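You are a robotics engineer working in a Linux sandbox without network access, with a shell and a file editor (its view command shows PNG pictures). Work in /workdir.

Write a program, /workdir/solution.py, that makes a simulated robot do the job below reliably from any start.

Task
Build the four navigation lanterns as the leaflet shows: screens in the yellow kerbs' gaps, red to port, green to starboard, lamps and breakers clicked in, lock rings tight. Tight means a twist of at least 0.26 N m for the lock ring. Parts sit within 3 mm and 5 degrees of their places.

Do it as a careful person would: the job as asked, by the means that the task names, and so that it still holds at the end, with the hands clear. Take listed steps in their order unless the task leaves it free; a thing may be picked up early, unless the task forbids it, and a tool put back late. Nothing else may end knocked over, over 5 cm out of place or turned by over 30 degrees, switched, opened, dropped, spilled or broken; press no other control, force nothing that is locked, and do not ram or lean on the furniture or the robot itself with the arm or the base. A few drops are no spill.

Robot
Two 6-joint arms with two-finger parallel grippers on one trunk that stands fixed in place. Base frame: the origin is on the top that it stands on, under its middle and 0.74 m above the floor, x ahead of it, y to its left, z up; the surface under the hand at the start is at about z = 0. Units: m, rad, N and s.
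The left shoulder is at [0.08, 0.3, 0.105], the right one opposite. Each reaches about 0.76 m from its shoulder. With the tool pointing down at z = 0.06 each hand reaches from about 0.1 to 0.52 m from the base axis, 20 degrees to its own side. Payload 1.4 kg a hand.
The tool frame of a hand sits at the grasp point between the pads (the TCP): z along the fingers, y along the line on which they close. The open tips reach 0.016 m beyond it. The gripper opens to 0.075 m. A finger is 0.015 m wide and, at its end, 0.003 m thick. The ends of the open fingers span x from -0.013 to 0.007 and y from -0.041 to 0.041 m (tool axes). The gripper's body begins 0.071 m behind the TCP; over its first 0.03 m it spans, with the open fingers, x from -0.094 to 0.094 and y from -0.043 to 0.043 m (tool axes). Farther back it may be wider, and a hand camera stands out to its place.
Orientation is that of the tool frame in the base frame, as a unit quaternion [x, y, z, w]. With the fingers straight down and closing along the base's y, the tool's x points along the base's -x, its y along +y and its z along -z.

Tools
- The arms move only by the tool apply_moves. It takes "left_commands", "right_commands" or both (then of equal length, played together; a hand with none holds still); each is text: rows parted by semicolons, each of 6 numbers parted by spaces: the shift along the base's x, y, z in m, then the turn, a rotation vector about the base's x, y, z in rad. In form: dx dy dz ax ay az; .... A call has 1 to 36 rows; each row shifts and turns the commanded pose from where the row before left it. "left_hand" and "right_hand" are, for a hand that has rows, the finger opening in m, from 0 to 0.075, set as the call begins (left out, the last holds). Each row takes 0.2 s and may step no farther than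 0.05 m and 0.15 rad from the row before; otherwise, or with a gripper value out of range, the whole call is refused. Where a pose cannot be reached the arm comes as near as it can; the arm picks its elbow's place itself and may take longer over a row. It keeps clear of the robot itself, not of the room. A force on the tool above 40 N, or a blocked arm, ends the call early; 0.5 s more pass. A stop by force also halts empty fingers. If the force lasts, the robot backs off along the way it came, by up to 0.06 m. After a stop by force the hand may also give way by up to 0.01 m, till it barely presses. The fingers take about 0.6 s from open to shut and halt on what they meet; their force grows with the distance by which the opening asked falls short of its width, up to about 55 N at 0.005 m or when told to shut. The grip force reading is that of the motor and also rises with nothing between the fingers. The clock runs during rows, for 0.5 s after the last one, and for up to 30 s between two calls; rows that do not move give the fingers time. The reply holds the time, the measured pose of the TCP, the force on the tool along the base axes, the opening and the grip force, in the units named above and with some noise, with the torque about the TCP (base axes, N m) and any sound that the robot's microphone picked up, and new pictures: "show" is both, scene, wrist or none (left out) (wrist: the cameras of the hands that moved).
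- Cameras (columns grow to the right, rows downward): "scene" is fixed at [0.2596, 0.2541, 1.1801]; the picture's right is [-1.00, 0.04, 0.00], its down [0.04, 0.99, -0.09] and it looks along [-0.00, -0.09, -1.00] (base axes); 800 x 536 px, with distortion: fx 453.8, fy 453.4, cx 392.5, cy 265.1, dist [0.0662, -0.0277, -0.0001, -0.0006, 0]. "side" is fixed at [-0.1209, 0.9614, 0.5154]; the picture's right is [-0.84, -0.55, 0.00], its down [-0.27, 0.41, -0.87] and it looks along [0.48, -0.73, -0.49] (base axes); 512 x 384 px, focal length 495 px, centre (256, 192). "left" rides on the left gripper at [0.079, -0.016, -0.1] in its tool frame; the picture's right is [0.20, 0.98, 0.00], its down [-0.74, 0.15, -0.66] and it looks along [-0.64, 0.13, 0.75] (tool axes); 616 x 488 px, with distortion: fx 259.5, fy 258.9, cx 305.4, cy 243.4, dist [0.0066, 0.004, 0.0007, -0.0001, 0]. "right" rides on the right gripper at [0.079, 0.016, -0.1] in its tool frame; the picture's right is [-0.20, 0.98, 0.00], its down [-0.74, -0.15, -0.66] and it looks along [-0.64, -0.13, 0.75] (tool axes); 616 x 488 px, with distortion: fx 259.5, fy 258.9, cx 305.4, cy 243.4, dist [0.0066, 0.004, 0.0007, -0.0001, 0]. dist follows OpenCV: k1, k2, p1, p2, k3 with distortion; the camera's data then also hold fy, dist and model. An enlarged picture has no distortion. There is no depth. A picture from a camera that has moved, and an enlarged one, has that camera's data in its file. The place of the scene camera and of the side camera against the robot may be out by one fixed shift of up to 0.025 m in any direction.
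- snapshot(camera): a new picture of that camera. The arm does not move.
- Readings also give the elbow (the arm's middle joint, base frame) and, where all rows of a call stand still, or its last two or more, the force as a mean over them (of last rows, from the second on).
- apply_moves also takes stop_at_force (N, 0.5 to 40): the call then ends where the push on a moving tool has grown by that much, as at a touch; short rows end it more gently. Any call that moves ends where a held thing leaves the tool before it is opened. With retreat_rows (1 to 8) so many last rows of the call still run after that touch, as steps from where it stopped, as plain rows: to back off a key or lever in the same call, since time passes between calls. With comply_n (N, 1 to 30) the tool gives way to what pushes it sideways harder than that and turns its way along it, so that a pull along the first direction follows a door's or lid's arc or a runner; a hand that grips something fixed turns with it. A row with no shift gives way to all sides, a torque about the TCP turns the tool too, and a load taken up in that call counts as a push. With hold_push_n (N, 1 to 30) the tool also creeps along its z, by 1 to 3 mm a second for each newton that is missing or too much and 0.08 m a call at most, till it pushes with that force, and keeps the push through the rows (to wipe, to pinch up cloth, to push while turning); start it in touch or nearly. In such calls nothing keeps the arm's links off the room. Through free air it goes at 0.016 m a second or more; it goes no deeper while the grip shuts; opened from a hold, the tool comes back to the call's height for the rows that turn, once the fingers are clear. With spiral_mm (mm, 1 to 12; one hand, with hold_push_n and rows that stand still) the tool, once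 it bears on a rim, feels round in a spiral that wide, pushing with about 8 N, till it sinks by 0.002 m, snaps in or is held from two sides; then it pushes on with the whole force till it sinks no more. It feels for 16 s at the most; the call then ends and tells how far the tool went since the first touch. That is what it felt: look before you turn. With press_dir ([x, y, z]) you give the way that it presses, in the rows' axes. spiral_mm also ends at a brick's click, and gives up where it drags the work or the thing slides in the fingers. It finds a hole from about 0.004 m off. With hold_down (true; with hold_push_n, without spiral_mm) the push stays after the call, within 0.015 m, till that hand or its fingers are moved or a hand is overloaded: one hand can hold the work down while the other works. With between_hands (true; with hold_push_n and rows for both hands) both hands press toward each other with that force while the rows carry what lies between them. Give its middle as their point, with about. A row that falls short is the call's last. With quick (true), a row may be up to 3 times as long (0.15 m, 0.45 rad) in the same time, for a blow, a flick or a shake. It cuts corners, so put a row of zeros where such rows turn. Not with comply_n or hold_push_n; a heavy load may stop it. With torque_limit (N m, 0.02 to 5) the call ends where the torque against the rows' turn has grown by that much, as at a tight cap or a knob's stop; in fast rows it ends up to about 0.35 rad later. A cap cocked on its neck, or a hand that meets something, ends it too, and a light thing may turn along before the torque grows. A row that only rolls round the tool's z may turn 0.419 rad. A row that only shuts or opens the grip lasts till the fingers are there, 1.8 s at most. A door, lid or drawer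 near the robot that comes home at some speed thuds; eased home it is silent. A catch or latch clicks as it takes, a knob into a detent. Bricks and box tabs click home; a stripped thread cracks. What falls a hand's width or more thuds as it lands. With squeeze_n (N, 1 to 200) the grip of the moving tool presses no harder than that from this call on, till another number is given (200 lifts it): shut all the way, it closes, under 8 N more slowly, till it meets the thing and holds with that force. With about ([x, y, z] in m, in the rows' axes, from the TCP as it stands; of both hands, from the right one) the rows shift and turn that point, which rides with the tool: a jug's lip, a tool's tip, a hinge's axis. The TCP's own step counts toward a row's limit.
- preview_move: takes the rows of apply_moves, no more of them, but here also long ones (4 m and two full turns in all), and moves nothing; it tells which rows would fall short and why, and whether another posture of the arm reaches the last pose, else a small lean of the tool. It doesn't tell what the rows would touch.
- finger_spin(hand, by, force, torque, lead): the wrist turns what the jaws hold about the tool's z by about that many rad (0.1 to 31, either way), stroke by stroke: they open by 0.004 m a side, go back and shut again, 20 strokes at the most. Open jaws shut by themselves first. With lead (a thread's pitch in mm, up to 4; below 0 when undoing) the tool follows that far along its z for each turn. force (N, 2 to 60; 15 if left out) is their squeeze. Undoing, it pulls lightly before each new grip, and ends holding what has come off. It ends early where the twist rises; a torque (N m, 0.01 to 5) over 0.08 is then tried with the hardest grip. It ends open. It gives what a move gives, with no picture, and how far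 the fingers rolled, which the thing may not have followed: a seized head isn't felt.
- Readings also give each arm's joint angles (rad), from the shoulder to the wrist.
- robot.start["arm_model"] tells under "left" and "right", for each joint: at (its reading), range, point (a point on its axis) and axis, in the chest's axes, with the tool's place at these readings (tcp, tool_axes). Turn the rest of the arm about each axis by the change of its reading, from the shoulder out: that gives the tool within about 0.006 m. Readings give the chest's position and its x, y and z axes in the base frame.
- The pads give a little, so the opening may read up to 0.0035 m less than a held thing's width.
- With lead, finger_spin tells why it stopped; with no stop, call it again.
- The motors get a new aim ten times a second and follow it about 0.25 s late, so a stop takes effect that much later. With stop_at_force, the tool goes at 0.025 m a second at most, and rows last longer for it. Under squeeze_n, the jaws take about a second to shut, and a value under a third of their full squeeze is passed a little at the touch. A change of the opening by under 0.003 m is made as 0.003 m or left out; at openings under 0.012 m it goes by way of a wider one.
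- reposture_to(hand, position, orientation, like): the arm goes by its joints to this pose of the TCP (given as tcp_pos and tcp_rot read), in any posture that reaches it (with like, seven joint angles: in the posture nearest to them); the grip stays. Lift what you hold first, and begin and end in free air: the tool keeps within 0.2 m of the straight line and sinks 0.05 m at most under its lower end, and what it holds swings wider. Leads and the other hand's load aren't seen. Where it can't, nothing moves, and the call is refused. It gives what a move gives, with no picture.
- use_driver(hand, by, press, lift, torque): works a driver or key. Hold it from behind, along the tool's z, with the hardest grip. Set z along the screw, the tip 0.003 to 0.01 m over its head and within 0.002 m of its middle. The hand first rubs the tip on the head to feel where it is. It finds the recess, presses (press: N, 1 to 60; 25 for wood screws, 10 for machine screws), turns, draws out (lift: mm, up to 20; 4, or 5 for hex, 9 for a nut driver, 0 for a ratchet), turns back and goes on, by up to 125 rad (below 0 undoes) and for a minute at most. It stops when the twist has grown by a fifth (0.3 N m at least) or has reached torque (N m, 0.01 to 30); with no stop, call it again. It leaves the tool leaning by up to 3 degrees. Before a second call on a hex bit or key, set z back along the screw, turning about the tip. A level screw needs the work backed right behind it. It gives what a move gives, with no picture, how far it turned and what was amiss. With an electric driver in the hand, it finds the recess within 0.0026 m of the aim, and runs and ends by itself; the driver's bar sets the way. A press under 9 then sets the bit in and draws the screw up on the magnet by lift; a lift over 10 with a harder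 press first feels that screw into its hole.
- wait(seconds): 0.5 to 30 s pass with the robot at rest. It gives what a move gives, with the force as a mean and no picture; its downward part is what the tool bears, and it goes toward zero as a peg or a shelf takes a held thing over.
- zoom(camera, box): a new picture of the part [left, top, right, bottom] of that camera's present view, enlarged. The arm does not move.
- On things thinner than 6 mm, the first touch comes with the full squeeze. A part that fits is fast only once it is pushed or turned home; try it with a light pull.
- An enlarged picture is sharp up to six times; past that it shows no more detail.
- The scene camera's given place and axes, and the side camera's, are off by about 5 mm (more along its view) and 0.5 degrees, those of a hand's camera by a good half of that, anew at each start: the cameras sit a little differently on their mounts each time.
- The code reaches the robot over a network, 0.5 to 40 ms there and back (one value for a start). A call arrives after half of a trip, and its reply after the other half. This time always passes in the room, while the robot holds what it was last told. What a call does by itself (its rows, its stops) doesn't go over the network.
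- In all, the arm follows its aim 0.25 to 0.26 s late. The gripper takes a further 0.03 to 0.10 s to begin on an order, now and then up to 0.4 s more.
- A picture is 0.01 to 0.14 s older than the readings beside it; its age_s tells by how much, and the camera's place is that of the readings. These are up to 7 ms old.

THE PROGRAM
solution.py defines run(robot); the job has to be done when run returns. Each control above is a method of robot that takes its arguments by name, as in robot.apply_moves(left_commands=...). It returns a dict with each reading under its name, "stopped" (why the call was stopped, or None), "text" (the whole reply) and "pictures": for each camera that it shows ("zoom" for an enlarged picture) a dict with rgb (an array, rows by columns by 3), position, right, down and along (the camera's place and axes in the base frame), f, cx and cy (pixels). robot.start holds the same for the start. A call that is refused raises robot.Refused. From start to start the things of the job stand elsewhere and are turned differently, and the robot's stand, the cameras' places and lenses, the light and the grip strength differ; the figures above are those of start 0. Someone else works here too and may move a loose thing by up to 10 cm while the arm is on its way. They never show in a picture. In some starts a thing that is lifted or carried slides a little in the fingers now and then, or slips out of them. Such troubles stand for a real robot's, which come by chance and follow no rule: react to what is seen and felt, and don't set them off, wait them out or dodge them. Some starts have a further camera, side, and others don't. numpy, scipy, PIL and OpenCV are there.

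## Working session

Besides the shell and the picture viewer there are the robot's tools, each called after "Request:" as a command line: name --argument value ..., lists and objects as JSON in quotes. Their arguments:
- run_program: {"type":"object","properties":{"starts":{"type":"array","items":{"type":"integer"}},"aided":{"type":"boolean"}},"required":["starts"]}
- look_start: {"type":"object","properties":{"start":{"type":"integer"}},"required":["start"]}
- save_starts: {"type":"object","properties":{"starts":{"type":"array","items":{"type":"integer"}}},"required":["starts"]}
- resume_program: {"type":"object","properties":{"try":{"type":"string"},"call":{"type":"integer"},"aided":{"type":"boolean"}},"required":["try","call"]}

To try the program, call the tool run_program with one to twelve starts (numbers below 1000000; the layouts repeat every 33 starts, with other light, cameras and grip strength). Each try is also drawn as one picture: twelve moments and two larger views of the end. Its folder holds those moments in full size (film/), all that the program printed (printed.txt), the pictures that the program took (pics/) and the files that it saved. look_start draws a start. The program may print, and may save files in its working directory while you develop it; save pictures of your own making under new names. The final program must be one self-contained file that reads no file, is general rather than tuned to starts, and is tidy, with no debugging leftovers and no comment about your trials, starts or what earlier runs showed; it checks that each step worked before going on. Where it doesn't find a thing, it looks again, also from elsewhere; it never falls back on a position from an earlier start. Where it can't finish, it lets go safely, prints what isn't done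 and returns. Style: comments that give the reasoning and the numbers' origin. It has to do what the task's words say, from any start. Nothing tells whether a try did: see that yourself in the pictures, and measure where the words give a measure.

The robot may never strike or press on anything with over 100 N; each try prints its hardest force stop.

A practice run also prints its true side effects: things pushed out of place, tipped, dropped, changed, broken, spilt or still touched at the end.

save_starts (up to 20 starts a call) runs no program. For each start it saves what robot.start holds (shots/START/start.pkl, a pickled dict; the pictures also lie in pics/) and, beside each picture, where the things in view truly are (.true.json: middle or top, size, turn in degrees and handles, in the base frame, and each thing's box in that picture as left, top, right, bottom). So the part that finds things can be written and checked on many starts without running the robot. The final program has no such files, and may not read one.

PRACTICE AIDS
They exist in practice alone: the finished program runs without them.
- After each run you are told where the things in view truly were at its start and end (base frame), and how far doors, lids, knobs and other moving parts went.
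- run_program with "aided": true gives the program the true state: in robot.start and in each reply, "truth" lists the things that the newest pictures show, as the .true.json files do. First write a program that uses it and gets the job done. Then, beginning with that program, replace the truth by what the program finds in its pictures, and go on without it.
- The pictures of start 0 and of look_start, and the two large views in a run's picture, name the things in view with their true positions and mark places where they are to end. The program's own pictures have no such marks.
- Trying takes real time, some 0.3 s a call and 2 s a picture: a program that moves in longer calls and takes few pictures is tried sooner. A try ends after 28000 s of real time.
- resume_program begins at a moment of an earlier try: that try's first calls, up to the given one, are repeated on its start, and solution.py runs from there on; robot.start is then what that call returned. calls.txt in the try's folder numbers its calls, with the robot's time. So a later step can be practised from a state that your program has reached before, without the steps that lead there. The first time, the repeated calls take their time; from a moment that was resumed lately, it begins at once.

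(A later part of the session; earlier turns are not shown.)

```bash
cd /workdir && cat src/a_base.py src/b_vision.py
```

```text
"""Builds the four navigation lanterns in the leaflet's order: lamps, screens, lenses, lock rings, breakers.

The arms' readings are some millimetres and degrees off, and the fits leave under a millimetre of play. So every
pose comes from fitting a wire model to the edges in a picture: the scene camera finds the bar and the parts,
views of the bar calibrate each arm, and before each fit the hand's camera sees the held part and its seat together.

Poses are 4 x 4 matrices, in metres. The world frame is the base frame as the scene camera sees it, with z = 0 on
the bench.
"""
import itertools

import cv2
import numpy as np
from scipy.optimize import least_squares
from scipy.spatial.transform import Rotation

MM = 1e-3
DEG = np.pi / 180
UP = np.array([0.0, 0.0, 1.0])


class Trouble(Exception):
    """A step did not work; the caller may look again and repeat it."""


class Stopped(Trouble):
    """A move ended early."""


# ------------------------------------------------------------------------------------------------------- poses

def shift(x=0.0, y=0.0, z=0.0):
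    T = np.eye(4)
    T[:3, 3] = x, y, z
    return T


def turn(axis, angle):
    """A turn about the x (0), y (1) or z (2) axis; an array of angles gives an array of turns."""
    T = np.zeros(np.shape(angle) + (4, 4))
    i, j = (axis + 1) % 3, (axis + 2) % 3
    T[..., axis, axis] = T[..., 3, 3] = 1
    T[..., i, i] = T[..., j, j] = np.cos(angle)
    T[..., j, i] = np.sin(angle)
    T[..., i, j] = -T[..., j, i]
    return T


def pose_of(six):
    """The pose with a shift six[:3] and a rotation vector six[3:]."""
    T = shift(*six[:3])
    T[:3, :3] = cv2.Rodrigues(np.array(six[3:], float))[0]
    return T


def six_of(T):
    return np.r_[T[:3, 3], Rotation.from_matrix(T[:3, :3]).as_rotvec()]


def inv(T):
    return np.linalg.inv(T)


def carry(T, points):
    """Points given in the frame T, in the outer frame; an array of frames carries them once each."""
    points = np.asarray(points)
    return points @ np.swapaxes(T[..., :3, :3], -1, -2) + (T[..., None, :3, 3] if points.ndim > 1 else T[..., :3, 3])


def step_between(A, B):
    """Shift and rotation vector, along the outer axes, that take pose A to pose B."""
    return np.r_[B[:3, 3] - A[:3, 3], Rotation.from_matrix(B[:3, :3] @ A[:3, :3].T).as_rotvec()]


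def stepped(T, six):
    S = pose_of(np.r_[0, 0, 0, six[3:]]) @ T
    S[..., :3, 3] = T[..., :3, 3] + six[:3]
    return S


def raised(T, height):
    return shift(z=height) @ T


def line_between(A, B, pace):
    """Poses from A (left out) to B, `pace` metres apart; a turn counts by its arc 0.15 m from the axis."""
    step = step_between(A, B)
    count = 1 + int(max(np.linalg.norm(step[:3]), 0.15 * np.linalg.norm(step[3:])) / pace)
    return [stepped(A, step * (k + 1) / count) for k in range(count)]


def unit(v):
    return v / np.maximum(np.linalg.norm(v, axis=-1, keepdims=True), 1e-12)


def wrap(angle):
    return (angle + np.pi) % (2 * np.pi) - np.pi


def heading_of(v):
    return np.arctan2(v[..., 1], v[..., 0])


def lean_of(T):
    """The angle between a pose's z axis and the vertical."""
    return np.arccos(np.clip(T[..., 2, 2], -1, 1))


# -------------------------------------------------------------------------------------------------- kinematics
# Both arms are the same chain (lengths and limits from robot.start["arm_model"]): yaw, three parallel pitch
# joints, a sideways tilt and a roll. The TCP lies 44 mm beside the roll axis. All functions also take arrays.

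FOOT = {'left': np.array([0.06, 0.3, 0.0]), 'right': np.array([0.06, -0.3, 0.0])}
SHOULDER_OUT, SHOULDER_UP = 0.02, 0.105
UPPER_ARM, FOREARM, FOREARM_BEND, WRIST_LINK = 0.264, np.hypot(0.245, 0.06), np.arctan2(0.06, 0.245), 0.074
WRIST_IN_TOOL = np.array([-0.044, 0.0, -0.1662])
JOINT_LOW = np.array([-2.58, -1.535, 0.035, -1.535, -1.535, -2.059])
JOINT_HIGH = np.array([2.58, 2.059, 3.054, 1.535, 1.535, 2.059])
DOWN = np.diag([-1.0, 1.0, -1.0, 1.0])


def pitch_of(q):
    return q[..., 1:4].sum(axis=-1) - np.pi


def link_points(q):
    """Shoulder, elbow, wrist pitch joint and wrist centre, from the arm's foot."""
    upper, fore, pitch = q[..., 1], q[..., 1] + q[..., 2] - np.pi / 2 - FOREARM_BEND, pitch_of(q)
    out = np.stack([SHOULDER_OUT + 0 * upper, UPPER_ARM * np.sin(upper), FOREARM * np.cos(fore),
                    -WRIST_LINK * np.sin(pitch)], axis=-1).cumsum(axis=-1)
    up = np.stack([SHOULDER_UP + 0 * upper, UPPER_ARM * np.cos(upper), -FOREARM * np.sin(fore),
                   -WRIST_LINK * np.cos(pitch)], axis=-1).cumsum(axis=-1)
    return np.stack([out * np.cos(q[..., :1]), out * np.sin(q[..., :1]), up], axis=-1)


def forward(q):
    """The tool's pose from the arm's foot."""
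    T = turn(2, q[..., 0]) @ turn(1, pitch_of(q)) @ turn(0, q[..., 4]) @ turn(2, q[..., 5]) @ DOWN
    T[..., :3, 3] = link_points(q)[..., 3, :] - T[..., :3, :3] @ WRIST_IN_TOOL
    return T


def arm_plane_joints(out, up, pitch):
    """The three pitch joints, elbow up, for a wrist centre at (out, up); NaN where the arm is too short."""
    out, up = out - SHOULDER_OUT + WRIST_LINK * np.sin(pitch), up - SHOULDER_UP + WRIST_LINK * np.cos(pitch)
    span = np.hypot(out, up)
    span = np.where((span > 0.03) & (span < UPPER_ARM + FOREARM), span, np.nan)
    shoulder = np.arctan2(out, up) - np.arccos((UPPER_ARM ** 2 + span ** 2 - FOREARM ** 2) / (2 * UPPER_ARM * span))
    elbow = np.pi + FOREARM_BEND - np.arccos((UPPER_ARM ** 2 + FOREARM ** 2 - span ** 2) / (2 * UPPER_ARM * FOREARM))
    return shoulder, elbow, pitch + np.pi - shoulder - elbow


def inverse(T):
    """The joint angles for a tool pose from the arm's foot."""
    wrist = carry(T, WRIST_IN_TOOL)
    yaw = heading_of(wrist)
    M = turn(2, -yaw) @ T @ DOWN
    pitch, roll = np.arctan2(M[..., 0, 2], M[..., 2, 2]), np.arctan2(M[..., 1, 0], M[..., 1, 1])
    in_plane = arm_plane_joints(np.hypot(wrist[..., 0], wrist[..., 1]), wrist[..., 2], pitch)
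    return np.stack([yaw, *in_plane, -np.arcsin(np.clip(M[..., 1, 2], -1, 1)), roll], axis=-1)


def slack_of(q):
    """How far (rad) a posture is from the nearest joint limit and from a stretched elbow; below 0 if beyond."""
    slack = np.minimum(q - JOINT_LOW, JOINT_HIGH - q).min(axis=-1)
    return np.nan_to_num(np.minimum(slack, (q[..., 2] - FOREARM_BEND - 0.3) / 3), nan=-1.0)


def sag_levers(q):
    """How far (m, level) the weight beyond each joint hangs out from it; the links sag in proportion."""
    in_plane = q * [0, 1, 1, 1, 1, 1]
    shoulder, elbow, knuckle, _ = np.moveaxis(link_points(in_plane)[..., 0], -1, 0)
    out, aside, _ = np.moveaxis(carry(forward(in_plane), [-0.035, 0.0, -0.11]), -1, 0)
    return np.stack([0 * out, knuckle - shoulder, out - elbow, out - knuckle, -aside * np.cos(pitch_of(q)), 0 * out],
                    axis=-1)


def joint_distance(a, b):
    """A measure (rad) of how far the tool turns and travels between two postures."""
    change = b - a
    return max(np.linalg.norm([change[0], change[1:4].sum(), change[4], change[5]]), 1.5 * np.abs(change[:3]).max())

# -------------------------------------------------------------------------------------------------- wire models

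def segment(a, b, spacing):
    a, b = np.array(a, float), np.array(b, float)
    count = max(2, int(np.linalg.norm(b - a) / spacing))
    share = (np.arange(count)[:, None] + 1) / (count + 1)
    return a + (b - a) * share, np.tile(unit(b - a), (count, 1))


def arc(radius, z, spacing, first=0.0, last=2 * np.pi):
    count = max(3, int(radius * (last - first) / spacing))
    a = first + (last - first) * (np.arange(count) + 0.5) / count
    return np.c_[radius * np.cos(a), radius * np.sin(a), np.full(count, z)], np.c_[-np.sin(a), np.cos(a), 0 * a]


def rectangle(x0, x1, y0, y1, z, spacing):
    corners = [(x0, y0, z), (x1, y0, z), (x1, y1, z), (x0, y1, z)]
    return joined([segment(corners[i], corners[(i + 1) % 4], spacing) for i in range(4)])


def joined(edges):
    return tuple(np.concatenate(column) for column in zip(*edges))


class Tube:
    """A tube round the z axis (sizes in mm), or the piece of one within `half` degrees of the x axis."""

    def __init__(self, inner, outer, bottom, top, half=180.0, rims='bt'):
        self.inner, self.outer, self.bottom, self.top = inner * MM, outer * MM, bottom * MM, top * MM
        self.half, self.rims = half * DEG, rims

    def contains(self, P, margin):
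        r = np.hypot(P[..., 0], P[..., 1])
        inside = (r < self.outer + margin) & (P[..., 2] > self.bottom - margin) & (P[..., 2] < self.top + margin)
        if self.inner:
            inside &= r > self.inner - margin
        if self.half < np.pi:
            inside &= np.abs(np.arctan2(P[..., 1], P[..., 0])) < self.half + margin / self.outer
        return inside

    def edges(self, eye, spacing):
        radii = [self.outer, self.inner] if self.inner else [self.outer]
        heights = [z for z, rim in ((self.bottom, 'b'), (self.top, 't')) if rim in self.rims]
        found = [arc(r, z, spacing, -self.half, self.half) for r in radii for z in heights]
        uprights = []
        if np.hypot(eye[0], eye[1]) > self.outer:
            spread = np.arccos(self.outer / np.hypot(eye[0], eye[1]))
            uprights = [(self.outer, a) for a in wrap(heading_of(eye) + np.array([-spread, spread]))
                        if abs(a) <= self.half]
        if self.half < np.pi:
            uprights += list(itertools.product(radii, (-self.half, self.half)))
            for a, z in itertools.product((-self.half, self.half), heights):
                found.append(segment(*[(r * np.cos(a), r * np.sin(a), z) for r in radii], spacing))
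        for r, a in uprights:
            found.append(segment(*[(r * np.cos(a), r * np.sin(a), z) for z in (self.bottom, self.top)], spacing))
        return found

    def hull(self):
        return np.vstack([arc(self.outer, z, self.outer / 3, -self.half, self.half)[0]
                          for z in (self.bottom, self.top)])

    def pieces(self):
        """Convex pieces that make up the solid, each given by its corners."""
        if not self.inner:
            return self.hull()[None]
        cuts = np.linspace(-self.half, self.half, 2 + int(self.half / (12 * DEG)))
        return np.array([[(r * np.cos(a), r * np.sin(a), z) for a in pair for r in (self.inner, self.outer)
                          for z in (self.bottom, self.top)] for pair in zip(cuts, cuts[1:])])


class Block:
    """A box centred on the z axis (sizes in mm)."""

    def __init__(self, depth, width, bottom, top, drawn=True):
        self.x, self.y, self.bottom, self.top = depth / 2 * MM, width / 2 * MM, bottom * MM, top * MM
        self.drawn = drawn

    def contains(self, P, margin):
        return ((np.abs(P[..., 0]) < self.x + margin) & (np.abs(P[..., 1]) < self.y + margin)
                & (P[..., 2] > self.bottom - margin) & (P[..., 2] < self.top + margin))

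    def edges(self, eye, spacing):
        if not self.drawn:
            return []
        found = [rectangle(-self.x, self.x, -self.y, self.y, z, spacing) for z in (self.bottom, self.top)]
        return found + [segment((x, y, self.bottom), (x, y, self.top), spacing)
                        for x in (-self.x, self.x) for y in (-self.y, self.y)]

    def hull(self):
        return np.array(list(itertools.product((-self.x, self.x), (-self.y, self.y), (self.bottom, self.top))))

    def pieces(self):
        return self.hull()[None]


def sight_lines(P, eye, reach):
    """Points along the lines of sight from P toward the eye, closest together near P."""
    steps = np.linspace(0.15, 1, 24) ** 2 * reach
    return P[:, None] + unit(eye - P)[:, None] * steps[None, :, None]


class Shape:
    """A rigid thing made of tubes and blocks. Its origin is the middle of its underside, z is its axis."""

    def __init__(self, *solids):
        self.solids = solids
        self.hull = np.vstack([solid.hull() for solid in solids])
        self.height = self.hull[:, 2].max()
        self.middle = (self.hull.min(axis=0) + self.hull.max(axis=0)) / 2
        self.radius = np.hypot(self.hull[:, 0], self.hull[:, 1]).max()

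    def contains(self, P, margin):
        return np.any([solid.contains(P, margin) for solid in self.solids], axis=0)

    def wires(self, eye):
        """Points and tangents of the edges seen from `eye`, and the colour step across them (None: any)."""
        P, T = joined([edge for solid in self.solids for edge in solid.edges(eye, 1.6 * MM)])
        seen = ~self.contains(sight_lines(P, eye, 0.06), -0.15 * MM).any(axis=1)
        return P[seen], T[seen], None


# ----------------------------------------------------------------------------------------------------- pictures

class View:
    """One picture with its camera's pose (x right, y down, z along the view)."""

    def __init__(self, picture, camera='scene'):
        self.camera, self.rgb = camera, np.asarray(picture['rgb'])
        self.size = np.array(self.rgb.shape[1::-1])
        self.pose = shift(*picture['position'])
        axes = np.array([picture['right'], picture['down'], picture['along']]).T
        self.pose[:3, :3] = Rotation.from_matrix(axes).as_matrix()
        self.focal = np.array([picture['f'], picture.get('fy') or picture['f']])
        self.centre = np.array([picture['cx'], picture['cy']]) - 0.5  # cx, cy count from the picture's corner
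        self.dist = picture.get('dist')
        self.covered = np.zeros(self.rgb.shape[:2], np.uint8)
        self._smooth = {}

    def pixels(self):
        return np.stack(np.meshgrid(*map(np.arange, self.size)), axis=-1)

    def project(self, P):
        C = (np.asarray(P) - self.pose[:3, 3]) @ self.pose[:3, :3]
        depth = np.maximum(C[..., 2], 1e-3)
        x, y = np.clip(C[..., 0] / depth, -50, 50), np.clip(C[..., 1] / depth, -50, 50)
        if self.dist is not None:
            k1, k2, p1, p2, k3 = self.dist
            r2 = np.minimum(x * x + y * y, 2.5)  # the polynomial holds only as far out as the picture's corners
            gain = 1 + r2 * (k1 + r2 * (k2 + r2 * k3))
            x, y = (x * gain + 2 * p1 * x * y + p2 * (r2 + 2 * x * x),
                    y * gain + 2 * p2 * x * y + p1 * (r2 + 2 * y * y))
        return np.stack([x, y], axis=-1) * self.focal + self.centre

    def on_level(self, pixels, z=0.0):
        """Where some pixels' lines of sight meet a level; distortion is left out, as only whole scene views have much."""
        rays = np.insert((pixels - self.centre) / self.focal, 2, 1, axis=-1) @ self.pose[:3, :3].T
        return self.pose[:3, 3] + rays * (z - self.pose[2, 3]) / np.minimum(rays[..., 2:], -1e-3)

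    def shows(self, pixels, border=3):
        inside = ((pixels > border) & (pixels < self.size - 1 - border)).all(axis=-1)
        at = np.clip(np.round(pixels), 0, self.size - 1).astype(int)
        return inside & (self.covered[at[..., 1], at[..., 0]] == 0)

    def cover(self, points, margin=2):
        """Marks the outline of a convex thing as hiding whatever lies behind it."""
        outline = cv2.convexHull(np.round(self.project(points)).astype(np.int32))
        cv2.fillConvexPoly(self.covered, outline, 1)
        cv2.polylines(self.covered, [outline], True, 1, 2 * margin)

    def cover_balls(self, centres, radius):
        """Marks the convex thing that some balls of one radius span, as far as it lies ahead of the camera."""
        ball = radius * unit(np.array([p for p in itertools.product((-1, 0, 1), repeat=3) if any(p)]))
        points = (np.array(centres)[:, None] + ball).reshape(-1, 3)
        ahead = carry(inv(self.pose), points)[:, 2] > 0.02
        if ahead.any():
            self.cover(points[ahead], 1)

    def enlarged(self, power):
        """The same view with `power` times the pixels each way and without distortion."""
        large = View({'rgb': np.zeros((*self.size[::-1] * power, 3), np.uint8), 'position': self.pose[:3, 3],
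                      **dict(zip(('right', 'down', 'along'), self.pose[:3, :3].T)), 'f': self.focal[0] * power,
                      'cx': (self.centre[0] + 0.5) * power, 'cy': (self.centre[1] + 0.5) * power})
        rays = (self.pixels() - self.centre) / self.focal[0]
        source = self.project(carry(self.pose, np.insert(rays, 2, 1, axis=-1))).astype(np.float32)
        large.rgb = self.sample(cv2.resize(source, tuple(large.size)), 0.3).astype(np.uint8)
        return large

    def paste(self, piece):
        """Pastes in an enlarged picture from the same camera, brought to this one's exposure; gives its place."""
        scale = self.focal / piece.focal
        M = np.c_[np.diag(scale), self.centre - scale * piece.centre]
        inside = cv2.warpAffine(np.ones(piece.rgb.shape[:2], np.uint8), M, tuple(self.size), flags=cv2.INTER_NEAREST) > 0
        colours = cv2.warpAffine(piece.rgb, M, tuple(self.size), borderMode=cv2.BORDER_REPLICATE)[inside]
        gain = np.median((self.rgb[inside] + 1.0) / (colours + 1.0), axis=0)
        self.rgb[inside] = np.minimum(colours * gain, 255)
        return inside

    def smooth(self, blur):
        if blur not in self._smooth:
            self._smooth[blur] = cv2.GaussianBlur(self.rgb.astype(np.float32), (0, 0), blur)
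        return self._smooth[blur]

    def sample(self, pixels, blur=1.0):
        """Colours at a two-dimensional array of pixel places."""
        pixels = pixels.astype(np.float32)
        return cv2.remap(self.smooth(blur), pixels[..., 0], pixels[..., 1], cv2.INTER_LINEAR,
                         borderMode=cv2.BORDER_REPLICATE)

    def scale_at(self, point):
        """Pixels to the metre at a point."""
        return self.focal[0] / max((point - self.pose[:3, 3]) @ self.pose[:3, 2], 0.02)


def outline_in(view, shape, T, hidden=None):
    """A shape's visible edge points: in its own frame, as pixels, their normals in the picture, colour steps."""
    P, tangents, steps = shape.wires(carry(inv(T), view.pose[:3, 3]))
    W = carry(T, P)
    pixels = view.project(W)
    along = unit(view.project(carry(T, P + 1e-4 * tangents)) - pixels)
    keep = view.shows(pixels)
    if hidden is not None and keep.any():
        keep[keep] = ~hidden(sight_lines(W[keep], view.pose[:3, 3], 0.09)).any(axis=1)
    return P[keep], pixels[keep], np.c_[along[:, 1], -along[:, 0]][keep], None if steps is None else steps[keep]


def edge_strength(change, steps):
    """How strongly a colour change looks like the edge; rows of `change` belong to rows of `steps`."""
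    if steps is None:
        return np.linalg.norm(change, axis=-1)
    return (change * steps[:, None]).sum(axis=-1)


def nearest_edges(view, pixels, normals, steps, reach):
    """For each point, how far along its normal the best edge lies (pixels) and how strong that is."""
    offsets = np.arange(-np.ceil(reach) - 1, np.ceil(reach) + 1.1, 0.5)
    colours = view.sample(pixels[:, None] + normals[:, None] * offsets[None, :, None], 1.0)
    strength = edge_strength(colours[:, 2:] - colours[:, :-2], steps)
    before, here, after = strength[:, :-2], strength[:, 1:-1], strength[:, 2:]
    offsets = offsets[2:-2]
    # A weak edge where the model expects one counts for as much as a strong one at the end of the search.
    merit = np.where((here >= before) & (here >= after), np.maximum(here, 0), 0) ** 0.5 / (1 + (offsets / reach) ** 2)
    best = merit.argmax(axis=1)
    row = np.arange(len(pixels))
    a, b, c = before[row, best], here[row, best], after[row, best]
    found = merit[row, best] > 0
    return offsets[best] + found * 0.25 * (a - c) / np.minimum(a - 2 * b + c, -1e-6), np.where(found, b, 0)


class Fit:
    """A fitted pose, the share of the model's edges found in the pictures, and how well each axis is known."""

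    def __init__(self, pose, support, count=0, information=None):
        self.pose, self.support, self.count, self.information = pose, support, count, information


def fit_pose(views, shape, start, frame, sigma, reaches, hidden=None, expected=None):
    """Moves a shape from `start` until its edges lie on the pictures' edges.

    The pose is expected within `sigma` (three shifts, three turns, along and about the axes of `frame`) of
    `expected`. `reaches` are the search distances of the successive passes in metres at the shape.
    """
    expected = start if expected is None else expected
    local = inv(frame) @ expected
    x = six_of(inv(frame) @ start @ inv(local))
    stiffness = np.diag(np.asarray(sigma, float) ** -2)
    support, count, information = 0.0, 0, np.zeros((6, 6))
    for reach in reaches:
        T = frame @ pose_of(x) @ local
        rows, gaps, weights, widths = [], [], [], []
        for view in views:
            P, pixels, normals, steps = outline_in(view, shape, T, hidden)
            if len(P) < 5:
                continue
            W = carry(T, P)
            span = float(np.clip(reach * view.scale_at(np.median(W, axis=0)), 2.0, 40.0))
            gap, strength = nearest_edges(view, pixels, normals, steps, span)
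            moves = [frame @ pose_of(x + 1e-5 * axis) @ local for axis in np.eye(6)]
            rows.append(np.array([((view.project(carry(M, P)) - pixels) * normals).sum(axis=1) / 1e-5
                                  for M in moves]).T)
            gaps.append(gap)
            weights.append(np.clip((strength - 1.5) / 5, 0, 1))  # grain alone gives steps of about 1.5 grey levels
            widths.append(np.full(len(P), max(span / 4, 0.5)))
        if not rows:
            return Fit(T, 0.0, 0, information)
        J, gap, weight, width = (np.concatenate(column) for column in (rows, gaps, weights, widths))
        dx = np.zeros(6)
        for _ in range(6):
            # Neighbouring points err alike, so each counts as if it were good to 1.5 pixels only.
            w = weight / (1 + ((gap - J @ dx) / width) ** 2) / 1.5 ** 2
            information = J.T * w @ J
            dx = np.linalg.solve(information + stiffness, J.T * w @ gap - stiffness @ x)
        x = x + dx
        count = len(gap)
        support = float(np.mean(np.minimum(2 * weight, 1) * (np.abs(gap - J @ dx) < 1.2)))
    return Fit(frame @ pose_of(x) @ local, support, count, information)


def shift_scores(view, shape, T, span, hidden=None):
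    """Slides a shape's outline over the picture by up to `span` pixels; gives the shifts and how well each fits."""
    P, pixels, normals, steps = outline_in(view, shape, T, hidden)
    if len(P) < 10:
        return np.zeros((1, 2)), np.zeros(1)
    stride = float(np.clip(np.round(span / 10), 1, 3))
    pick = np.linspace(0, len(P) - 1, min(len(P), 160 if span < 50 else 400)).astype(int)
    pixels, normals, steps = pixels[pick], normals[pick], None if steps is None else steps[pick]
    line = np.arange(-int(span / stride), int(span / stride) + 1) * stride
    slides = np.array([s for s in itertools.product(line, line) if np.hypot(*s) <= span + 1])
    at = pixels[:, None] + slides[None]
    across = normals[:, None] * stride
    strength = edge_strength(view.sample(at + across, stride) - view.sample(at - across, stride), steps)
    return slides, (strength / (np.abs(strength) + 15)).mean(axis=0)  # saturates: many edges beat a few bright ones


def best_shift(view, shape, T, reach, hidden=None):
    """The best score and pixel shift of a shape's outline within `reach` (m)."""
    slides, scores = shift_scores(view, shape, T, min(reach * view.scale_at(T[:3, 3]), 100), hidden)
    return float(scores.max()), slides[scores.argmax()]


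def likely_shifts(view, shape, T, span, count):
    """The best few pixel shifts of a shape's outline that lie well apart."""
    slides, scores = shift_scores(view, shape, T, span)
    for _ in range(count):
        best = slides[scores.argmax()]
        scores[np.linalg.norm(slides - best, axis=1) < span / 5] = -np.inf
        yield best


def slid(view, T, pixels, point, level=True):
    """The pose T shifted so that `point` moves by `pixels` in the picture: level, or else square to the view."""
    axes = np.eye(3)[:2] if level else view.pose[:3, :2].T
    J = np.array([view.project(point + 1e-3 * axis) - view.project(point) for axis in axes]).T / 1e-3
    return shift(*(np.linalg.solve(J, pixels) @ axes)) @ T
```

```bash
cd /workdir && cat src/c_models.py src/d_arm.py
```

```text
# ------------------------------------------------------------------------------------------- the bar and its parts
# Sizes in mm, measured with these same edge fits from many sides. The bar's frame lies on the bench midway between
# the lanterns: x points away from the labels, y toward port.

BOARD_TOP, FOOT_TOP, NECK_TOP, COLLAR_TOP, HOLDER_TOP = 18 * MM, 25.7 * MM, 35.8 * MM, 41.2 * MM, 29.9 * MM
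BOARD = (-89 * MM, 39 * MM, -184 * MM, 184 * MM)
STATION_Y = np.array([135, 45, -45, -135]) * MM  # port, masthead, stern, starboard
HOLDER_X = -56 * MM
# Each yellow kerb's middle and half width; a screen stands opposite, with 4 degrees of play at either end.
KERBS = np.array([(56.25, 52.1), (0, 108.2), (180, 63.2), (-56.25, 52.1)]) * DEG

LAMP = Shape(Tube(0, 7.3, 0, 16, rims='b'), Tube(0, 8.75, 16, 40.5), Tube(0, 7.4, 40.5, 42, rims='t'))
WIDE_SCREEN = Shape(Tube(13, 17, 0, 36, half=123.5))
MEDIUM_SCREEN = Shape(Tube(13, 17, 0, 36, half=112.3))
NARROW_SCREEN = Shape(Tube(13, 17, 0, 36, half=67.2))
LENS = Shape(Tube(0, 24, 0, 2.8), Tube(0, 21, 2.8, 48, rims='t'), Tube(0, 19, 48, 50, rims='t'))
RING = Shape(Tube(26.3, 28.6, 0, 10.8, rims='b'), Tube(21.7, 28.6, 10.8, 14, rims='t'))
BREAKER = Shape(Block(3, 15, 0, 10, drawn=False), Block(7.8, 19.8, 10, 34))


class Bar:
    """The bar's edges, each with the colour step from outside to inside, and the parts that stand on it."""

    PALE, YELLOW, BLACK = np.array([0, 0.6, 0.8]), np.array([0.45, 0.35, -0.82]), np.array([-0.9, 0.1, 0.4])
    BRIGHT, BROWN = np.full(3, 0.577), np.array([0, -0.8, -0.6])
    ANY, FAR, NEAR = 0, 1, -1  # a top rim is an outline only on its far side, a bottom rim on its near side

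    def __init__(self):
        edges = [(rectangle(*BOARD, BOARD_TOP, 8 * MM), self.BROWN, self.FAR)]
        for y, (middle, half) in zip(STATION_Y, KERBS):
            holder = (HOLDER_X - 9 * MM, HOLDER_X + 9 * MM, -15 * MM, 15 * MM)
            kerb = (middle - half, middle + half)
            for (P, T), step, side in (
                    (rectangle(-85.5 * MM, -70.4 * MM, -42 * MM, 42 * MM, BOARD_TOP, 3.5 * MM), self.PALE, self.ANY),
                    (arc(29.9 * MM, BOARD_TOP, 4 * MM), self.PALE, self.NEAR),
                    (arc(29.9 * MM, FOOT_TOP, 4 * MM), self.PALE, self.FAR),
                    (arc(24.5 * MM, NECK_TOP, 5 * MM), self.BRIGHT, self.ANY),
                    (arc(8.25 * MM, COLLAR_TOP, 2.5 * MM), -self.BRIGHT, self.ANY),
                    (arc(12 * MM, COLLAR_TOP, 2.5 * MM, *kerb), -self.YELLOW, self.ANY),
                    (arc(17 * MM, COLLAR_TOP, 2.5 * MM, *kerb), self.YELLOW, self.FAR),
                    (rectangle(*holder, HOLDER_TOP, 3 * MM), self.BLACK, self.FAR),
                    (rectangle(*holder, BOARD_TOP, 3 * MM), self.BLACK, self.NEAR)):
                edges.append(((P + [0, y, 0], T), step, side))
        self.points, self.tangents = joined([edge for edge, _, _ in edges])
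        self.steps = np.concatenate([np.tile(step, (len(edge[0]), 1)) for edge, step, _ in edges])
        self.sides = np.concatenate([np.full(len(edge[0]), side) for edge, _, side in edges])
        self.lantern = Shape(Tube(0, 29.9, 0, FOOT_TOP / MM), Tube(0, 24.5, 0, NECK_TOP / MM),
                             Tube(8.25, 12, 0, COLLAR_TOP / MM))
        self.holder = Block(18, 30, 0, HOLDER_TOP / MM)

    def contains(self, P, margin):
        """Whether points lie in a lantern's base or a breaker's holder."""
        nearest = STATION_Y[np.clip(np.round((STATION_Y[0] - P[..., 1]) / 0.09), 0, 3).astype(int)]
        Q = P - nearest[..., None] * [0, 1, 0]
        return self.lantern.contains(Q, margin) | self.holder.contains(Q - [HOLDER_X, 0, 0], margin)

    def wires(self, eye):
        outward = np.c_[self.tangents[:, 1], -self.tangents[:, 0], np.zeros(len(self.points))]
        facing = (outward * unit(eye - self.points)).sum(axis=1)
        seen = (self.sides == self.ANY) | (self.sides * facing < -0.05)
        seen[seen] = ~self.contains(sight_lines(self.points[seen], eye, 0.04), -0.5 * MM).any(axis=1)
        return self.points[seen], self.tangents[seen], self.steps[seen]


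# ---------------------------------------------------------------------------------------------------- the hand
# In the tool's frame. A finger is a wedge: its front edge runs straight at x = 7 mm, its tip is a 10 mm flat at
# z = 16 mm, and its back slopes up to the slide. Rows: z, x of the back, thickness (mm).

FINGER = np.array([(16, -3, 3), (-10, -22, 7), (-35, -44, 18), (-52, -75, 25), (-57, -94, 25), (-75, -94, 25)]) * MM
FINGER_FRONT = 7 * MM
PAD = np.array([2.0, 0.0, 12.0]) * MM  # the fingers toe in a little, so they grip here, close to the tips
FULLY_OPEN = 0.075
SLIDE = np.array(list(itertools.product((-0.094, 0.01), (-0.043, 0.043), (-0.09, -0.062))))
CAMERA_CUBE = np.array([0.081, 0.0, -0.102])


def finger_pieces(opening):
    """The fingers and the slide as convex pieces, each given by its corners."""
    pieces = [SLIDE]
    for side, k in itertools.product((-1, 1), range(len(FINGER) - 1)):
        pieces.append(np.array([(x, side * (opening / 2 + y), z) for z, back, thick in FINGER[k:k + 2]
                                for x, y in ((FINGER_FRONT, 0), (FINGER_FRONT, thick), (back, 0), (back, thick / 2))]))
    return pieces


def in_fingers(P, opening, margin):
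    """Whether points (tool frame) lie in a finger."""
    z, out = P[..., 2], np.abs(P[..., 1]) - opening / 2
    back, thick = (np.interp(-z, -FINGER[:, 0], FINGER[:, k]) for k in (1, 2))
    return ((z < FINGER[0, 0] + margin) & (P[..., 0] < FINGER_FRONT + margin) & (P[..., 0] > back - margin)
            & (out > -margin) & (out < thick + margin))


def hand_balls(side):
    """Balls that outline the shut hand: x, y, z, radius, and how far each moves in y as the opening grows."""
    balls = []
    for z in np.array([16, 8, 0, -10, -22, -35, -45, -57]) * MM:
        back, thick = (np.interp(-z, -FINGER[:, 0], FINGER[:, k]) for k in (1, 2))
        for sign, x in itertools.product((-1, 1), np.linspace(back, FINGER_FRONT, 2 + int(-back / 0.02))):
            balls += [(x, 0, z, 0, sign / 2), (x, sign * thick, z, 0, sign / 2)]
    balls += [(x, y, -0.07, 0.01, 0) for x in np.linspace(-0.086, 0.002, 5) for y in (-0.035, -0.012, 0.012, 0.035)]
    balls += [(-0.044, 0, -0.11, 0.04, 0), (*WRIST_IN_TOOL, 0.06, 0)]
    camera = CAMERA_CUBE + [0, -0.016 if side == 'left' else 0.016, 0]
    balls += [(*(camera * [share, share, 1] - [0, 0, 0.008]), 0.008, 0) for share in (0.2, 0.45, 0.7)]
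    balls = np.array(balls + [(*camera, 0.02, 0)])
    balls[:, 3] += 0.03 * np.linalg.norm(balls[:, :3] - PAD, axis=1)  # the outline is less sure far from the pads
    return balls


HAND_BALLS = {side: hand_balls(side) for side in FOOT}


class OpenFingertips:
    """The outline of the fully open fingers' ends, dark against whatever lies behind them."""

    def __init__(self):
        outline = np.array([(7, 51.9, -28), (7, 44.3, -10), (7, 40.3, 15.6), (7, 37.5, 16), (-3, 37.5, 15.2),
                            (-16, 38.6, -2)]) * MM
        one = joined([segment(a, b, (0.3 if i == 2 else 1.5) * MM)
                      for i, (a, b) in enumerate(zip(outline, outline[1:]))])
        self.points, self.tangents = joined([one, (one[0] * [1, -1, 1], one[1] * [-1, 1, -1])])

    def wires(self, eye):
        return self.points, self.tangents, np.tile(-Bar.BRIGHT, (len(self.points), 1))


# ---------------------------------------------------------------------------------------------------- the arms

class Rig:
    """The robot and its latest readings."""

    def __init__(self, robot):
        self.robot, self.readings = robot, dict(robot.start)
        self.snaps = 0  # how many the microphone has heard

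    def call(self, control, **arguments):
        reply = getattr(self.robot, control)(**arguments)
        self.readings.update(reply)
        self.snaps += sum(line.count('snap') for line in reply['text'].splitlines() if line.startswith('heard'))
        if DEBUG: heard(reply)
        return reply

    def picture(self, camera, box=None):
        if box is None:
            return View(self.call('snapshot', camera=camera)['pictures'][camera], camera)
        return View(self.call('zoom', camera=camera, box=[int(round(edge)) for edge in box])['pictures']['zoom'], camera)


def zoom_box(view, points, least):
    """A box of the picture's own proportions round some points, at least 1/`least` of the picture wide."""
    pixels = view.project(points)
    low, high = pixels.min(axis=0), pixels.max(axis=0)
    size = view.size * np.clip(((high - low) / view.size).max() * 1.25, 1 / least, 1)
    corner = np.clip((low + high - size) / 2, 0, view.size - size)
    return np.r_[corner, corner + size]


FOLDED = np.array([-0.7, 2.3, 0.9, 0, 0])  # all joints but the first: the fingers 0.21 m out and 0.14 m up
JOINT_STIFFNESS = np.array([80, 80, 80, 40, 40, 15])  # N m/rad, from the motors' torques against their lags


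class Arm:
    """One arm with a model of how its readings err. Poses handed in and out are true poses in the world."""

    # The model: joint offsets, sag (rad a metre of lever), the foot's pose, the camera's pose about the fingertips.
    OFFSETS, SAG, STAND, CAMERA = slice(0, 6), slice(6, 12), slice(12, 18), slice(18, 24)
    USUAL = np.r_[np.zeros(6), 0, 0.04, 0.03, 0.15, 0.15, 0, np.zeros(12)]
    SPREAD = np.r_[np.array([1, 1.5, 1.5, 3, 2, 2]) * DEG, 1e-4, 0.02, 0.03, 0.06, 0.06, 1e-4,
                   [15 * MM] * 3, 0.4 * DEG, 0.4 * DEG, 1 * DEG, [0.3 * MM] * 3, [0.4 * DEG] * 3]
    TIPS = shift(z=0.016)
    ROW_SHIFT, ROW_TURN = 0.045, 0.14  # a little under what one row may step

    def __init__(self, rig, side):
        self.rig, self.side, self.other = rig, side, None
        self.errors = self.USUAL.copy()
        self.sightings = []  # read joint angles, and the camera's true pose at them
        self.rest = np.zeros(6)  # what the latest sighting adds to the model, till the arm travels on
        self.take_reading()
        self.aim = self.reading  # the commanded pose
        self.lead = np.zeros(6)  # how far the joints' aims have to lie beyond their goals, against friction
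        self.opening = FULLY_OPEN
        self.held = None  # a Hold
        self.parked = np.r_[1.75 * np.sign(FOOT[side][1]), FOLDED]
        self.whole_view = View(rig.readings['pictures'][side])
        self.given_mount = inv(shift(*FOOT[side]) @ self.aim) @ self.whole_view.pose
        self.mount = self.given_mount

    def read(self, name):
        return self.rig.readings[f'{self.side}_{name}']

    def take_reading(self):
        """Notes the tool's pose from the arm's foot, as the motors tell it."""
        self.reading = shift(*(self.read('tcp_pos') - FOOT[self.side]))
        self.reading[:3, :3] = Rotation.from_quat(self.read('tcp_rot')).as_matrix()

    def joints(self):
        return inverse(self.reading)

    def stand(self, errors=None):
        return shift(*FOOT[self.side]) @ pose_of((self.errors if errors is None else errors)[self.STAND])

    def tool_at(self, q, errors=None):
        errors = self.errors if errors is None else errors
        return self.stand(errors) @ forward(q + errors[self.OFFSETS] + errors[self.SAG] * sag_levers(q))

    def camera_in_tool(self, errors=None):
        errors = self.errors if errors is None else errors
        return self.TIPS @ pose_of(errors[self.CAMERA]) @ inv(self.TIPS) @ self.mount

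    def tool(self):
        return stepped(self.tool_at(self.joints()), self.rest)

    def joints_for(self, T):
        """The readings at which the tool truly has the pose T; NaN if the arm is too short."""
        true = inverse(inv(self.stand()) @ stepped(T, -self.rest))
        q = true - self.errors[self.OFFSETS]
        for _ in range(2):
            q = true - self.errors[self.OFFSETS] - self.errors[self.SAG] * sag_levers(q)
        return q

    # ---- looking

    def look(self, points=None, most=4.0):
        """A picture from the hand: the whole view, or up to `most` times enlarged round some points."""
        box = None
        if points is not None:
            self.whole_view.pose = self.tool() @ self.camera_in_tool()
            box = zoom_box(self.whole_view, points, most)
        view = self.rig.picture(self.side, box)
        self.reading = shift(*-FOOT[self.side]) @ view.pose @ inv(self.given_mount)  # the arm may have crept on
        view.joints = self.joints()
        view.opening = self.read('gripper_width')
        self.place_view(view)
        return view

    def place_view(self, view):
        view.tool = stepped(self.tool_at(view.joints), self.rest)
        view.pose = view.tool @ self.camera_in_tool()

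    def cover_hand(self, view, with_load=True):
        for piece in finger_pieces(view.opening):
            view.cover(carry(view.tool, piece), 3)
        if self.held and with_load:
            view.cover(carry(view.tool @ self.held.pose, self.held.shape.hull), 5)

    def cover_body(self, view):
        """Marks the whole arm and its foot plate in another camera's view."""
        q, foot = self.joints(), self.stand()
        joints = [foot[:3, 3], *carry(foot, link_points(q))]
        for ends in zip(joints, joints[1:]):
            view.cover_balls(ends, 0.062)
        hand = carry(self.tool_at(q), HAND_BALLS[self.side][:, :3] + HAND_BALLS[self.side][:, 4:] * [0, self.opening, 0])
        view.cover_balls([*hand[:-4], *joints[-1] + 0.04 * np.r_[np.eye(3), -np.eye(3)]], 0.022)
        view.cover_balls(hand[-4:], 0.03)
        view.cover_balls(carry(foot, Block(72, 200, 0, 20).hull()), 0.012)

    def find_fingertips(self, views):
        """Corrects the camera's place on the hand from pictures of the open fingers."""
        tips = OpenFingertips()
        for view in views:
            view.pose, view.covered = self.mount, np.zeros_like(view.covered)
        _, pixels = max((best_shift(view, tips, np.eye(4), 9 * MM) for view in views), key=lambda found: found[0])
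        fit = fit_pose(views, tips, slid(views[0], np.eye(4), pixels, PAD, level=False), self.TIPS,
                       [5 * MM] * 3 + [0.2 * DEG] * 3, np.array([3, 2, 1, 0.5, 0.5]) * MM, expected=np.eye(4))
        if fit.support > 0.45:
            self.mount = inv(fit.pose) @ self.mount
        return fit.support > 0.45

    def learn(self, view, camera):
        """Refits the model with the camera's true pose at a picture."""
        self.sightings.append((view.joints, camera))
        ahead = shift(z=0.15)  # the bar is about this far from the camera; there the fits are good to 0.4 mm
        scale = np.r_[[0.4 * MM] * 3, [0.2 * DEG] * 3]

        def misfit(x):
            errors = self.USUAL + x * self.SPREAD
            eye = self.camera_in_tool(errors) @ ahead
            return np.concatenate([step_between(self.tool_at(q, errors) @ eye, seen @ ahead) / scale
                                   for q, seen in self.sightings] + [x])

        x = least_squares(misfit, (self.errors - self.USUAL) / self.SPREAD, loss='soft_l1', f_scale=2, max_nfev=8).x
        self.errors = self.USUAL + x * self.SPREAD
        self.take_sighting(view, camera)

    def take_sighting(self, view, camera):
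        self.rest = step_between(self.tool_at(view.joints), camera @ inv(self.camera_in_tool()))
        self.place_view(view)

    # ---- moving

    def send(self, aims, pause=0, opening=None, **options):
        """Commands a path of poses, then `pause` rows at rest. Gives the replies' text."""
        rows, text = [], ''
        for aim in aims:
            step = step_between(self.aim, aim)
            count = 1 + int(max(np.linalg.norm(step[:3]) / self.ROW_SHIFT, np.linalg.norm(step[3:]) / self.ROW_TURN))
            rows += [step / count] * count
            self.aim = aim
        rows += [np.zeros(6)] * pause
        if opening is not None:
            self.opening = options[f'{self.side}_hand'] = float(np.clip(opening, 0, FULLY_OPEN))
        for first in range(0, len(rows), 36):
            options[f'{self.side}_commands'] = ';'.join(' '.join(f'{value:.6f}' for value in row)
                                                        for row in rows[first:first + 36])
            reply = self.rig.call('apply_moves', **options)
            text += reply['text']
            self.take_reading()
            if reply['stopped'] or 'out of reach' in reply['text']:
                self.aim, self.lead = self.reading, np.zeros(6)
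                raise Stopped(f'the {self.side} arm stopped: {reply["stopped"] or "out of reach"}')
        return text

    def aim_for(self, T):
        q = self.joints_for(T)
        if np.isnan(q).any():
            raise Trouble(f'the {self.side} arm does not reach that far')
        return forward(np.clip(q + self.lead, JOINT_LOW - 0.02, JOINT_HIGH + 0.02))

    def follow(self, poses, **options):
        """One row, or more if it is far, to each pose."""
        return self.send([self.aim_for(T) for T in poses], **options)

    def swing(self, goals, **options):
        """Goes straight in the joints' space through some sets of joint angles."""
        self.rest, self.lead = np.zeros(6), np.zeros(6)
        path = [inverse(self.aim)]
        for goal in goals:
            path += list(np.linspace(path[-1], goal, 2 + int(joint_distance(path[-1], goal) / 0.13))[1:])
        return self.send([forward(q) for q in path[1:]], **options)

    def settle(self, T, tolerance, tries=4):
        """Brings the tool to T in spite of friction and play, by always creeping up to it from the same side.

        That side is above, so the pitch joints lag just as they will on the way down from here.
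        """
        q = self.joints_for(T)
        if np.isnan(q).any():
            raise Trouble(f'the {self.side} arm does not reach that far')
        run_up = 2 * (q - self.joints_for(raised(T, -2.5 * MM))) + np.array([0.6, 0, 0, 0, 0.7, 1.0]) * DEG
        if not self.lead.any():
            self.lead = -0.2 * DEG * np.clip(run_up / (0.5 * DEG), -1, 1)  # friction holds a joint back by 0.2 degrees
        for _ in range(tries):
            self.send([forward(np.clip(q + self.lead + share * run_up, JOINT_LOW, JOINT_HIGH))
                       for share in (1, 1, 0.7, 0.45, 0.25, 0.1, 0, 0)])
            miss = step_between(self.tool(), T)
            if np.hypot(*miss[:2]) < tolerance and abs(miss[2]) < 2 * tolerance:
                break
            self.lead = np.clip(self.lead + 0.8 * (q - self.joints()), -1.5 * DEG, 1.5 * DEG)

    def descend(self, T):
        """Goes straight down to T, stopping on the way to learn the joints' lag. Gives the height that is left."""
        near = raised(T, 12 * MM)
        self.follow(line_between(self.tool(), near, 0.01))
        if self.height_over(near) < 10 * MM:  # friction never holds the tool that far back; something else does
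            self.lead = np.clip(self.lead + self.joints_for(near) - self.joints(), -1.5 * DEG, 1.5 * DEG)
            self.follow(line_between(near, T, 4 * MM), pause=1)
        return self.height_over(T)

    def lift(self, height):
        """Goes straight up, as far as the arm can; the joints' lag changes sides, which costs about 6 mm."""
        T = self.tool()
        self.follow([P for P in line_between(T, raised(T, height + 6 * MM), 0.01) if slack_of(self.joints_for(P)) > 0])

    def height_over(self, T):
        return self.tool()[2, 3] - T[2, 3]

    def press(self, T, forces):
        """Presses straight down from T with one force after another (N): each joint is aimed off by its share."""
        q = self.joints_for(T)
        levers = np.array([(forward(q + 1e-5 * axis) - forward(q))[2, 3] / 1e-5 for axis in np.eye(6)])
        self.send([forward(q + self.lead - force * levers / JOINT_STIFFNESS) for force in forces])

    def still_holds(self):
        """Whether the part is still between the fingers; if not, it is forgotten."""
        if self.held and self.read('gripper_width') < 0.6 * self.held.width:
            self.held = None
        return self.held is not None

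    def set_fingers(self, opening, squeeze=None):
        options = {} if squeeze is None else {'squeeze_n': squeeze}
        self.send([], pause=3, opening=opening, **options)
        return self.read('gripper_width')
```

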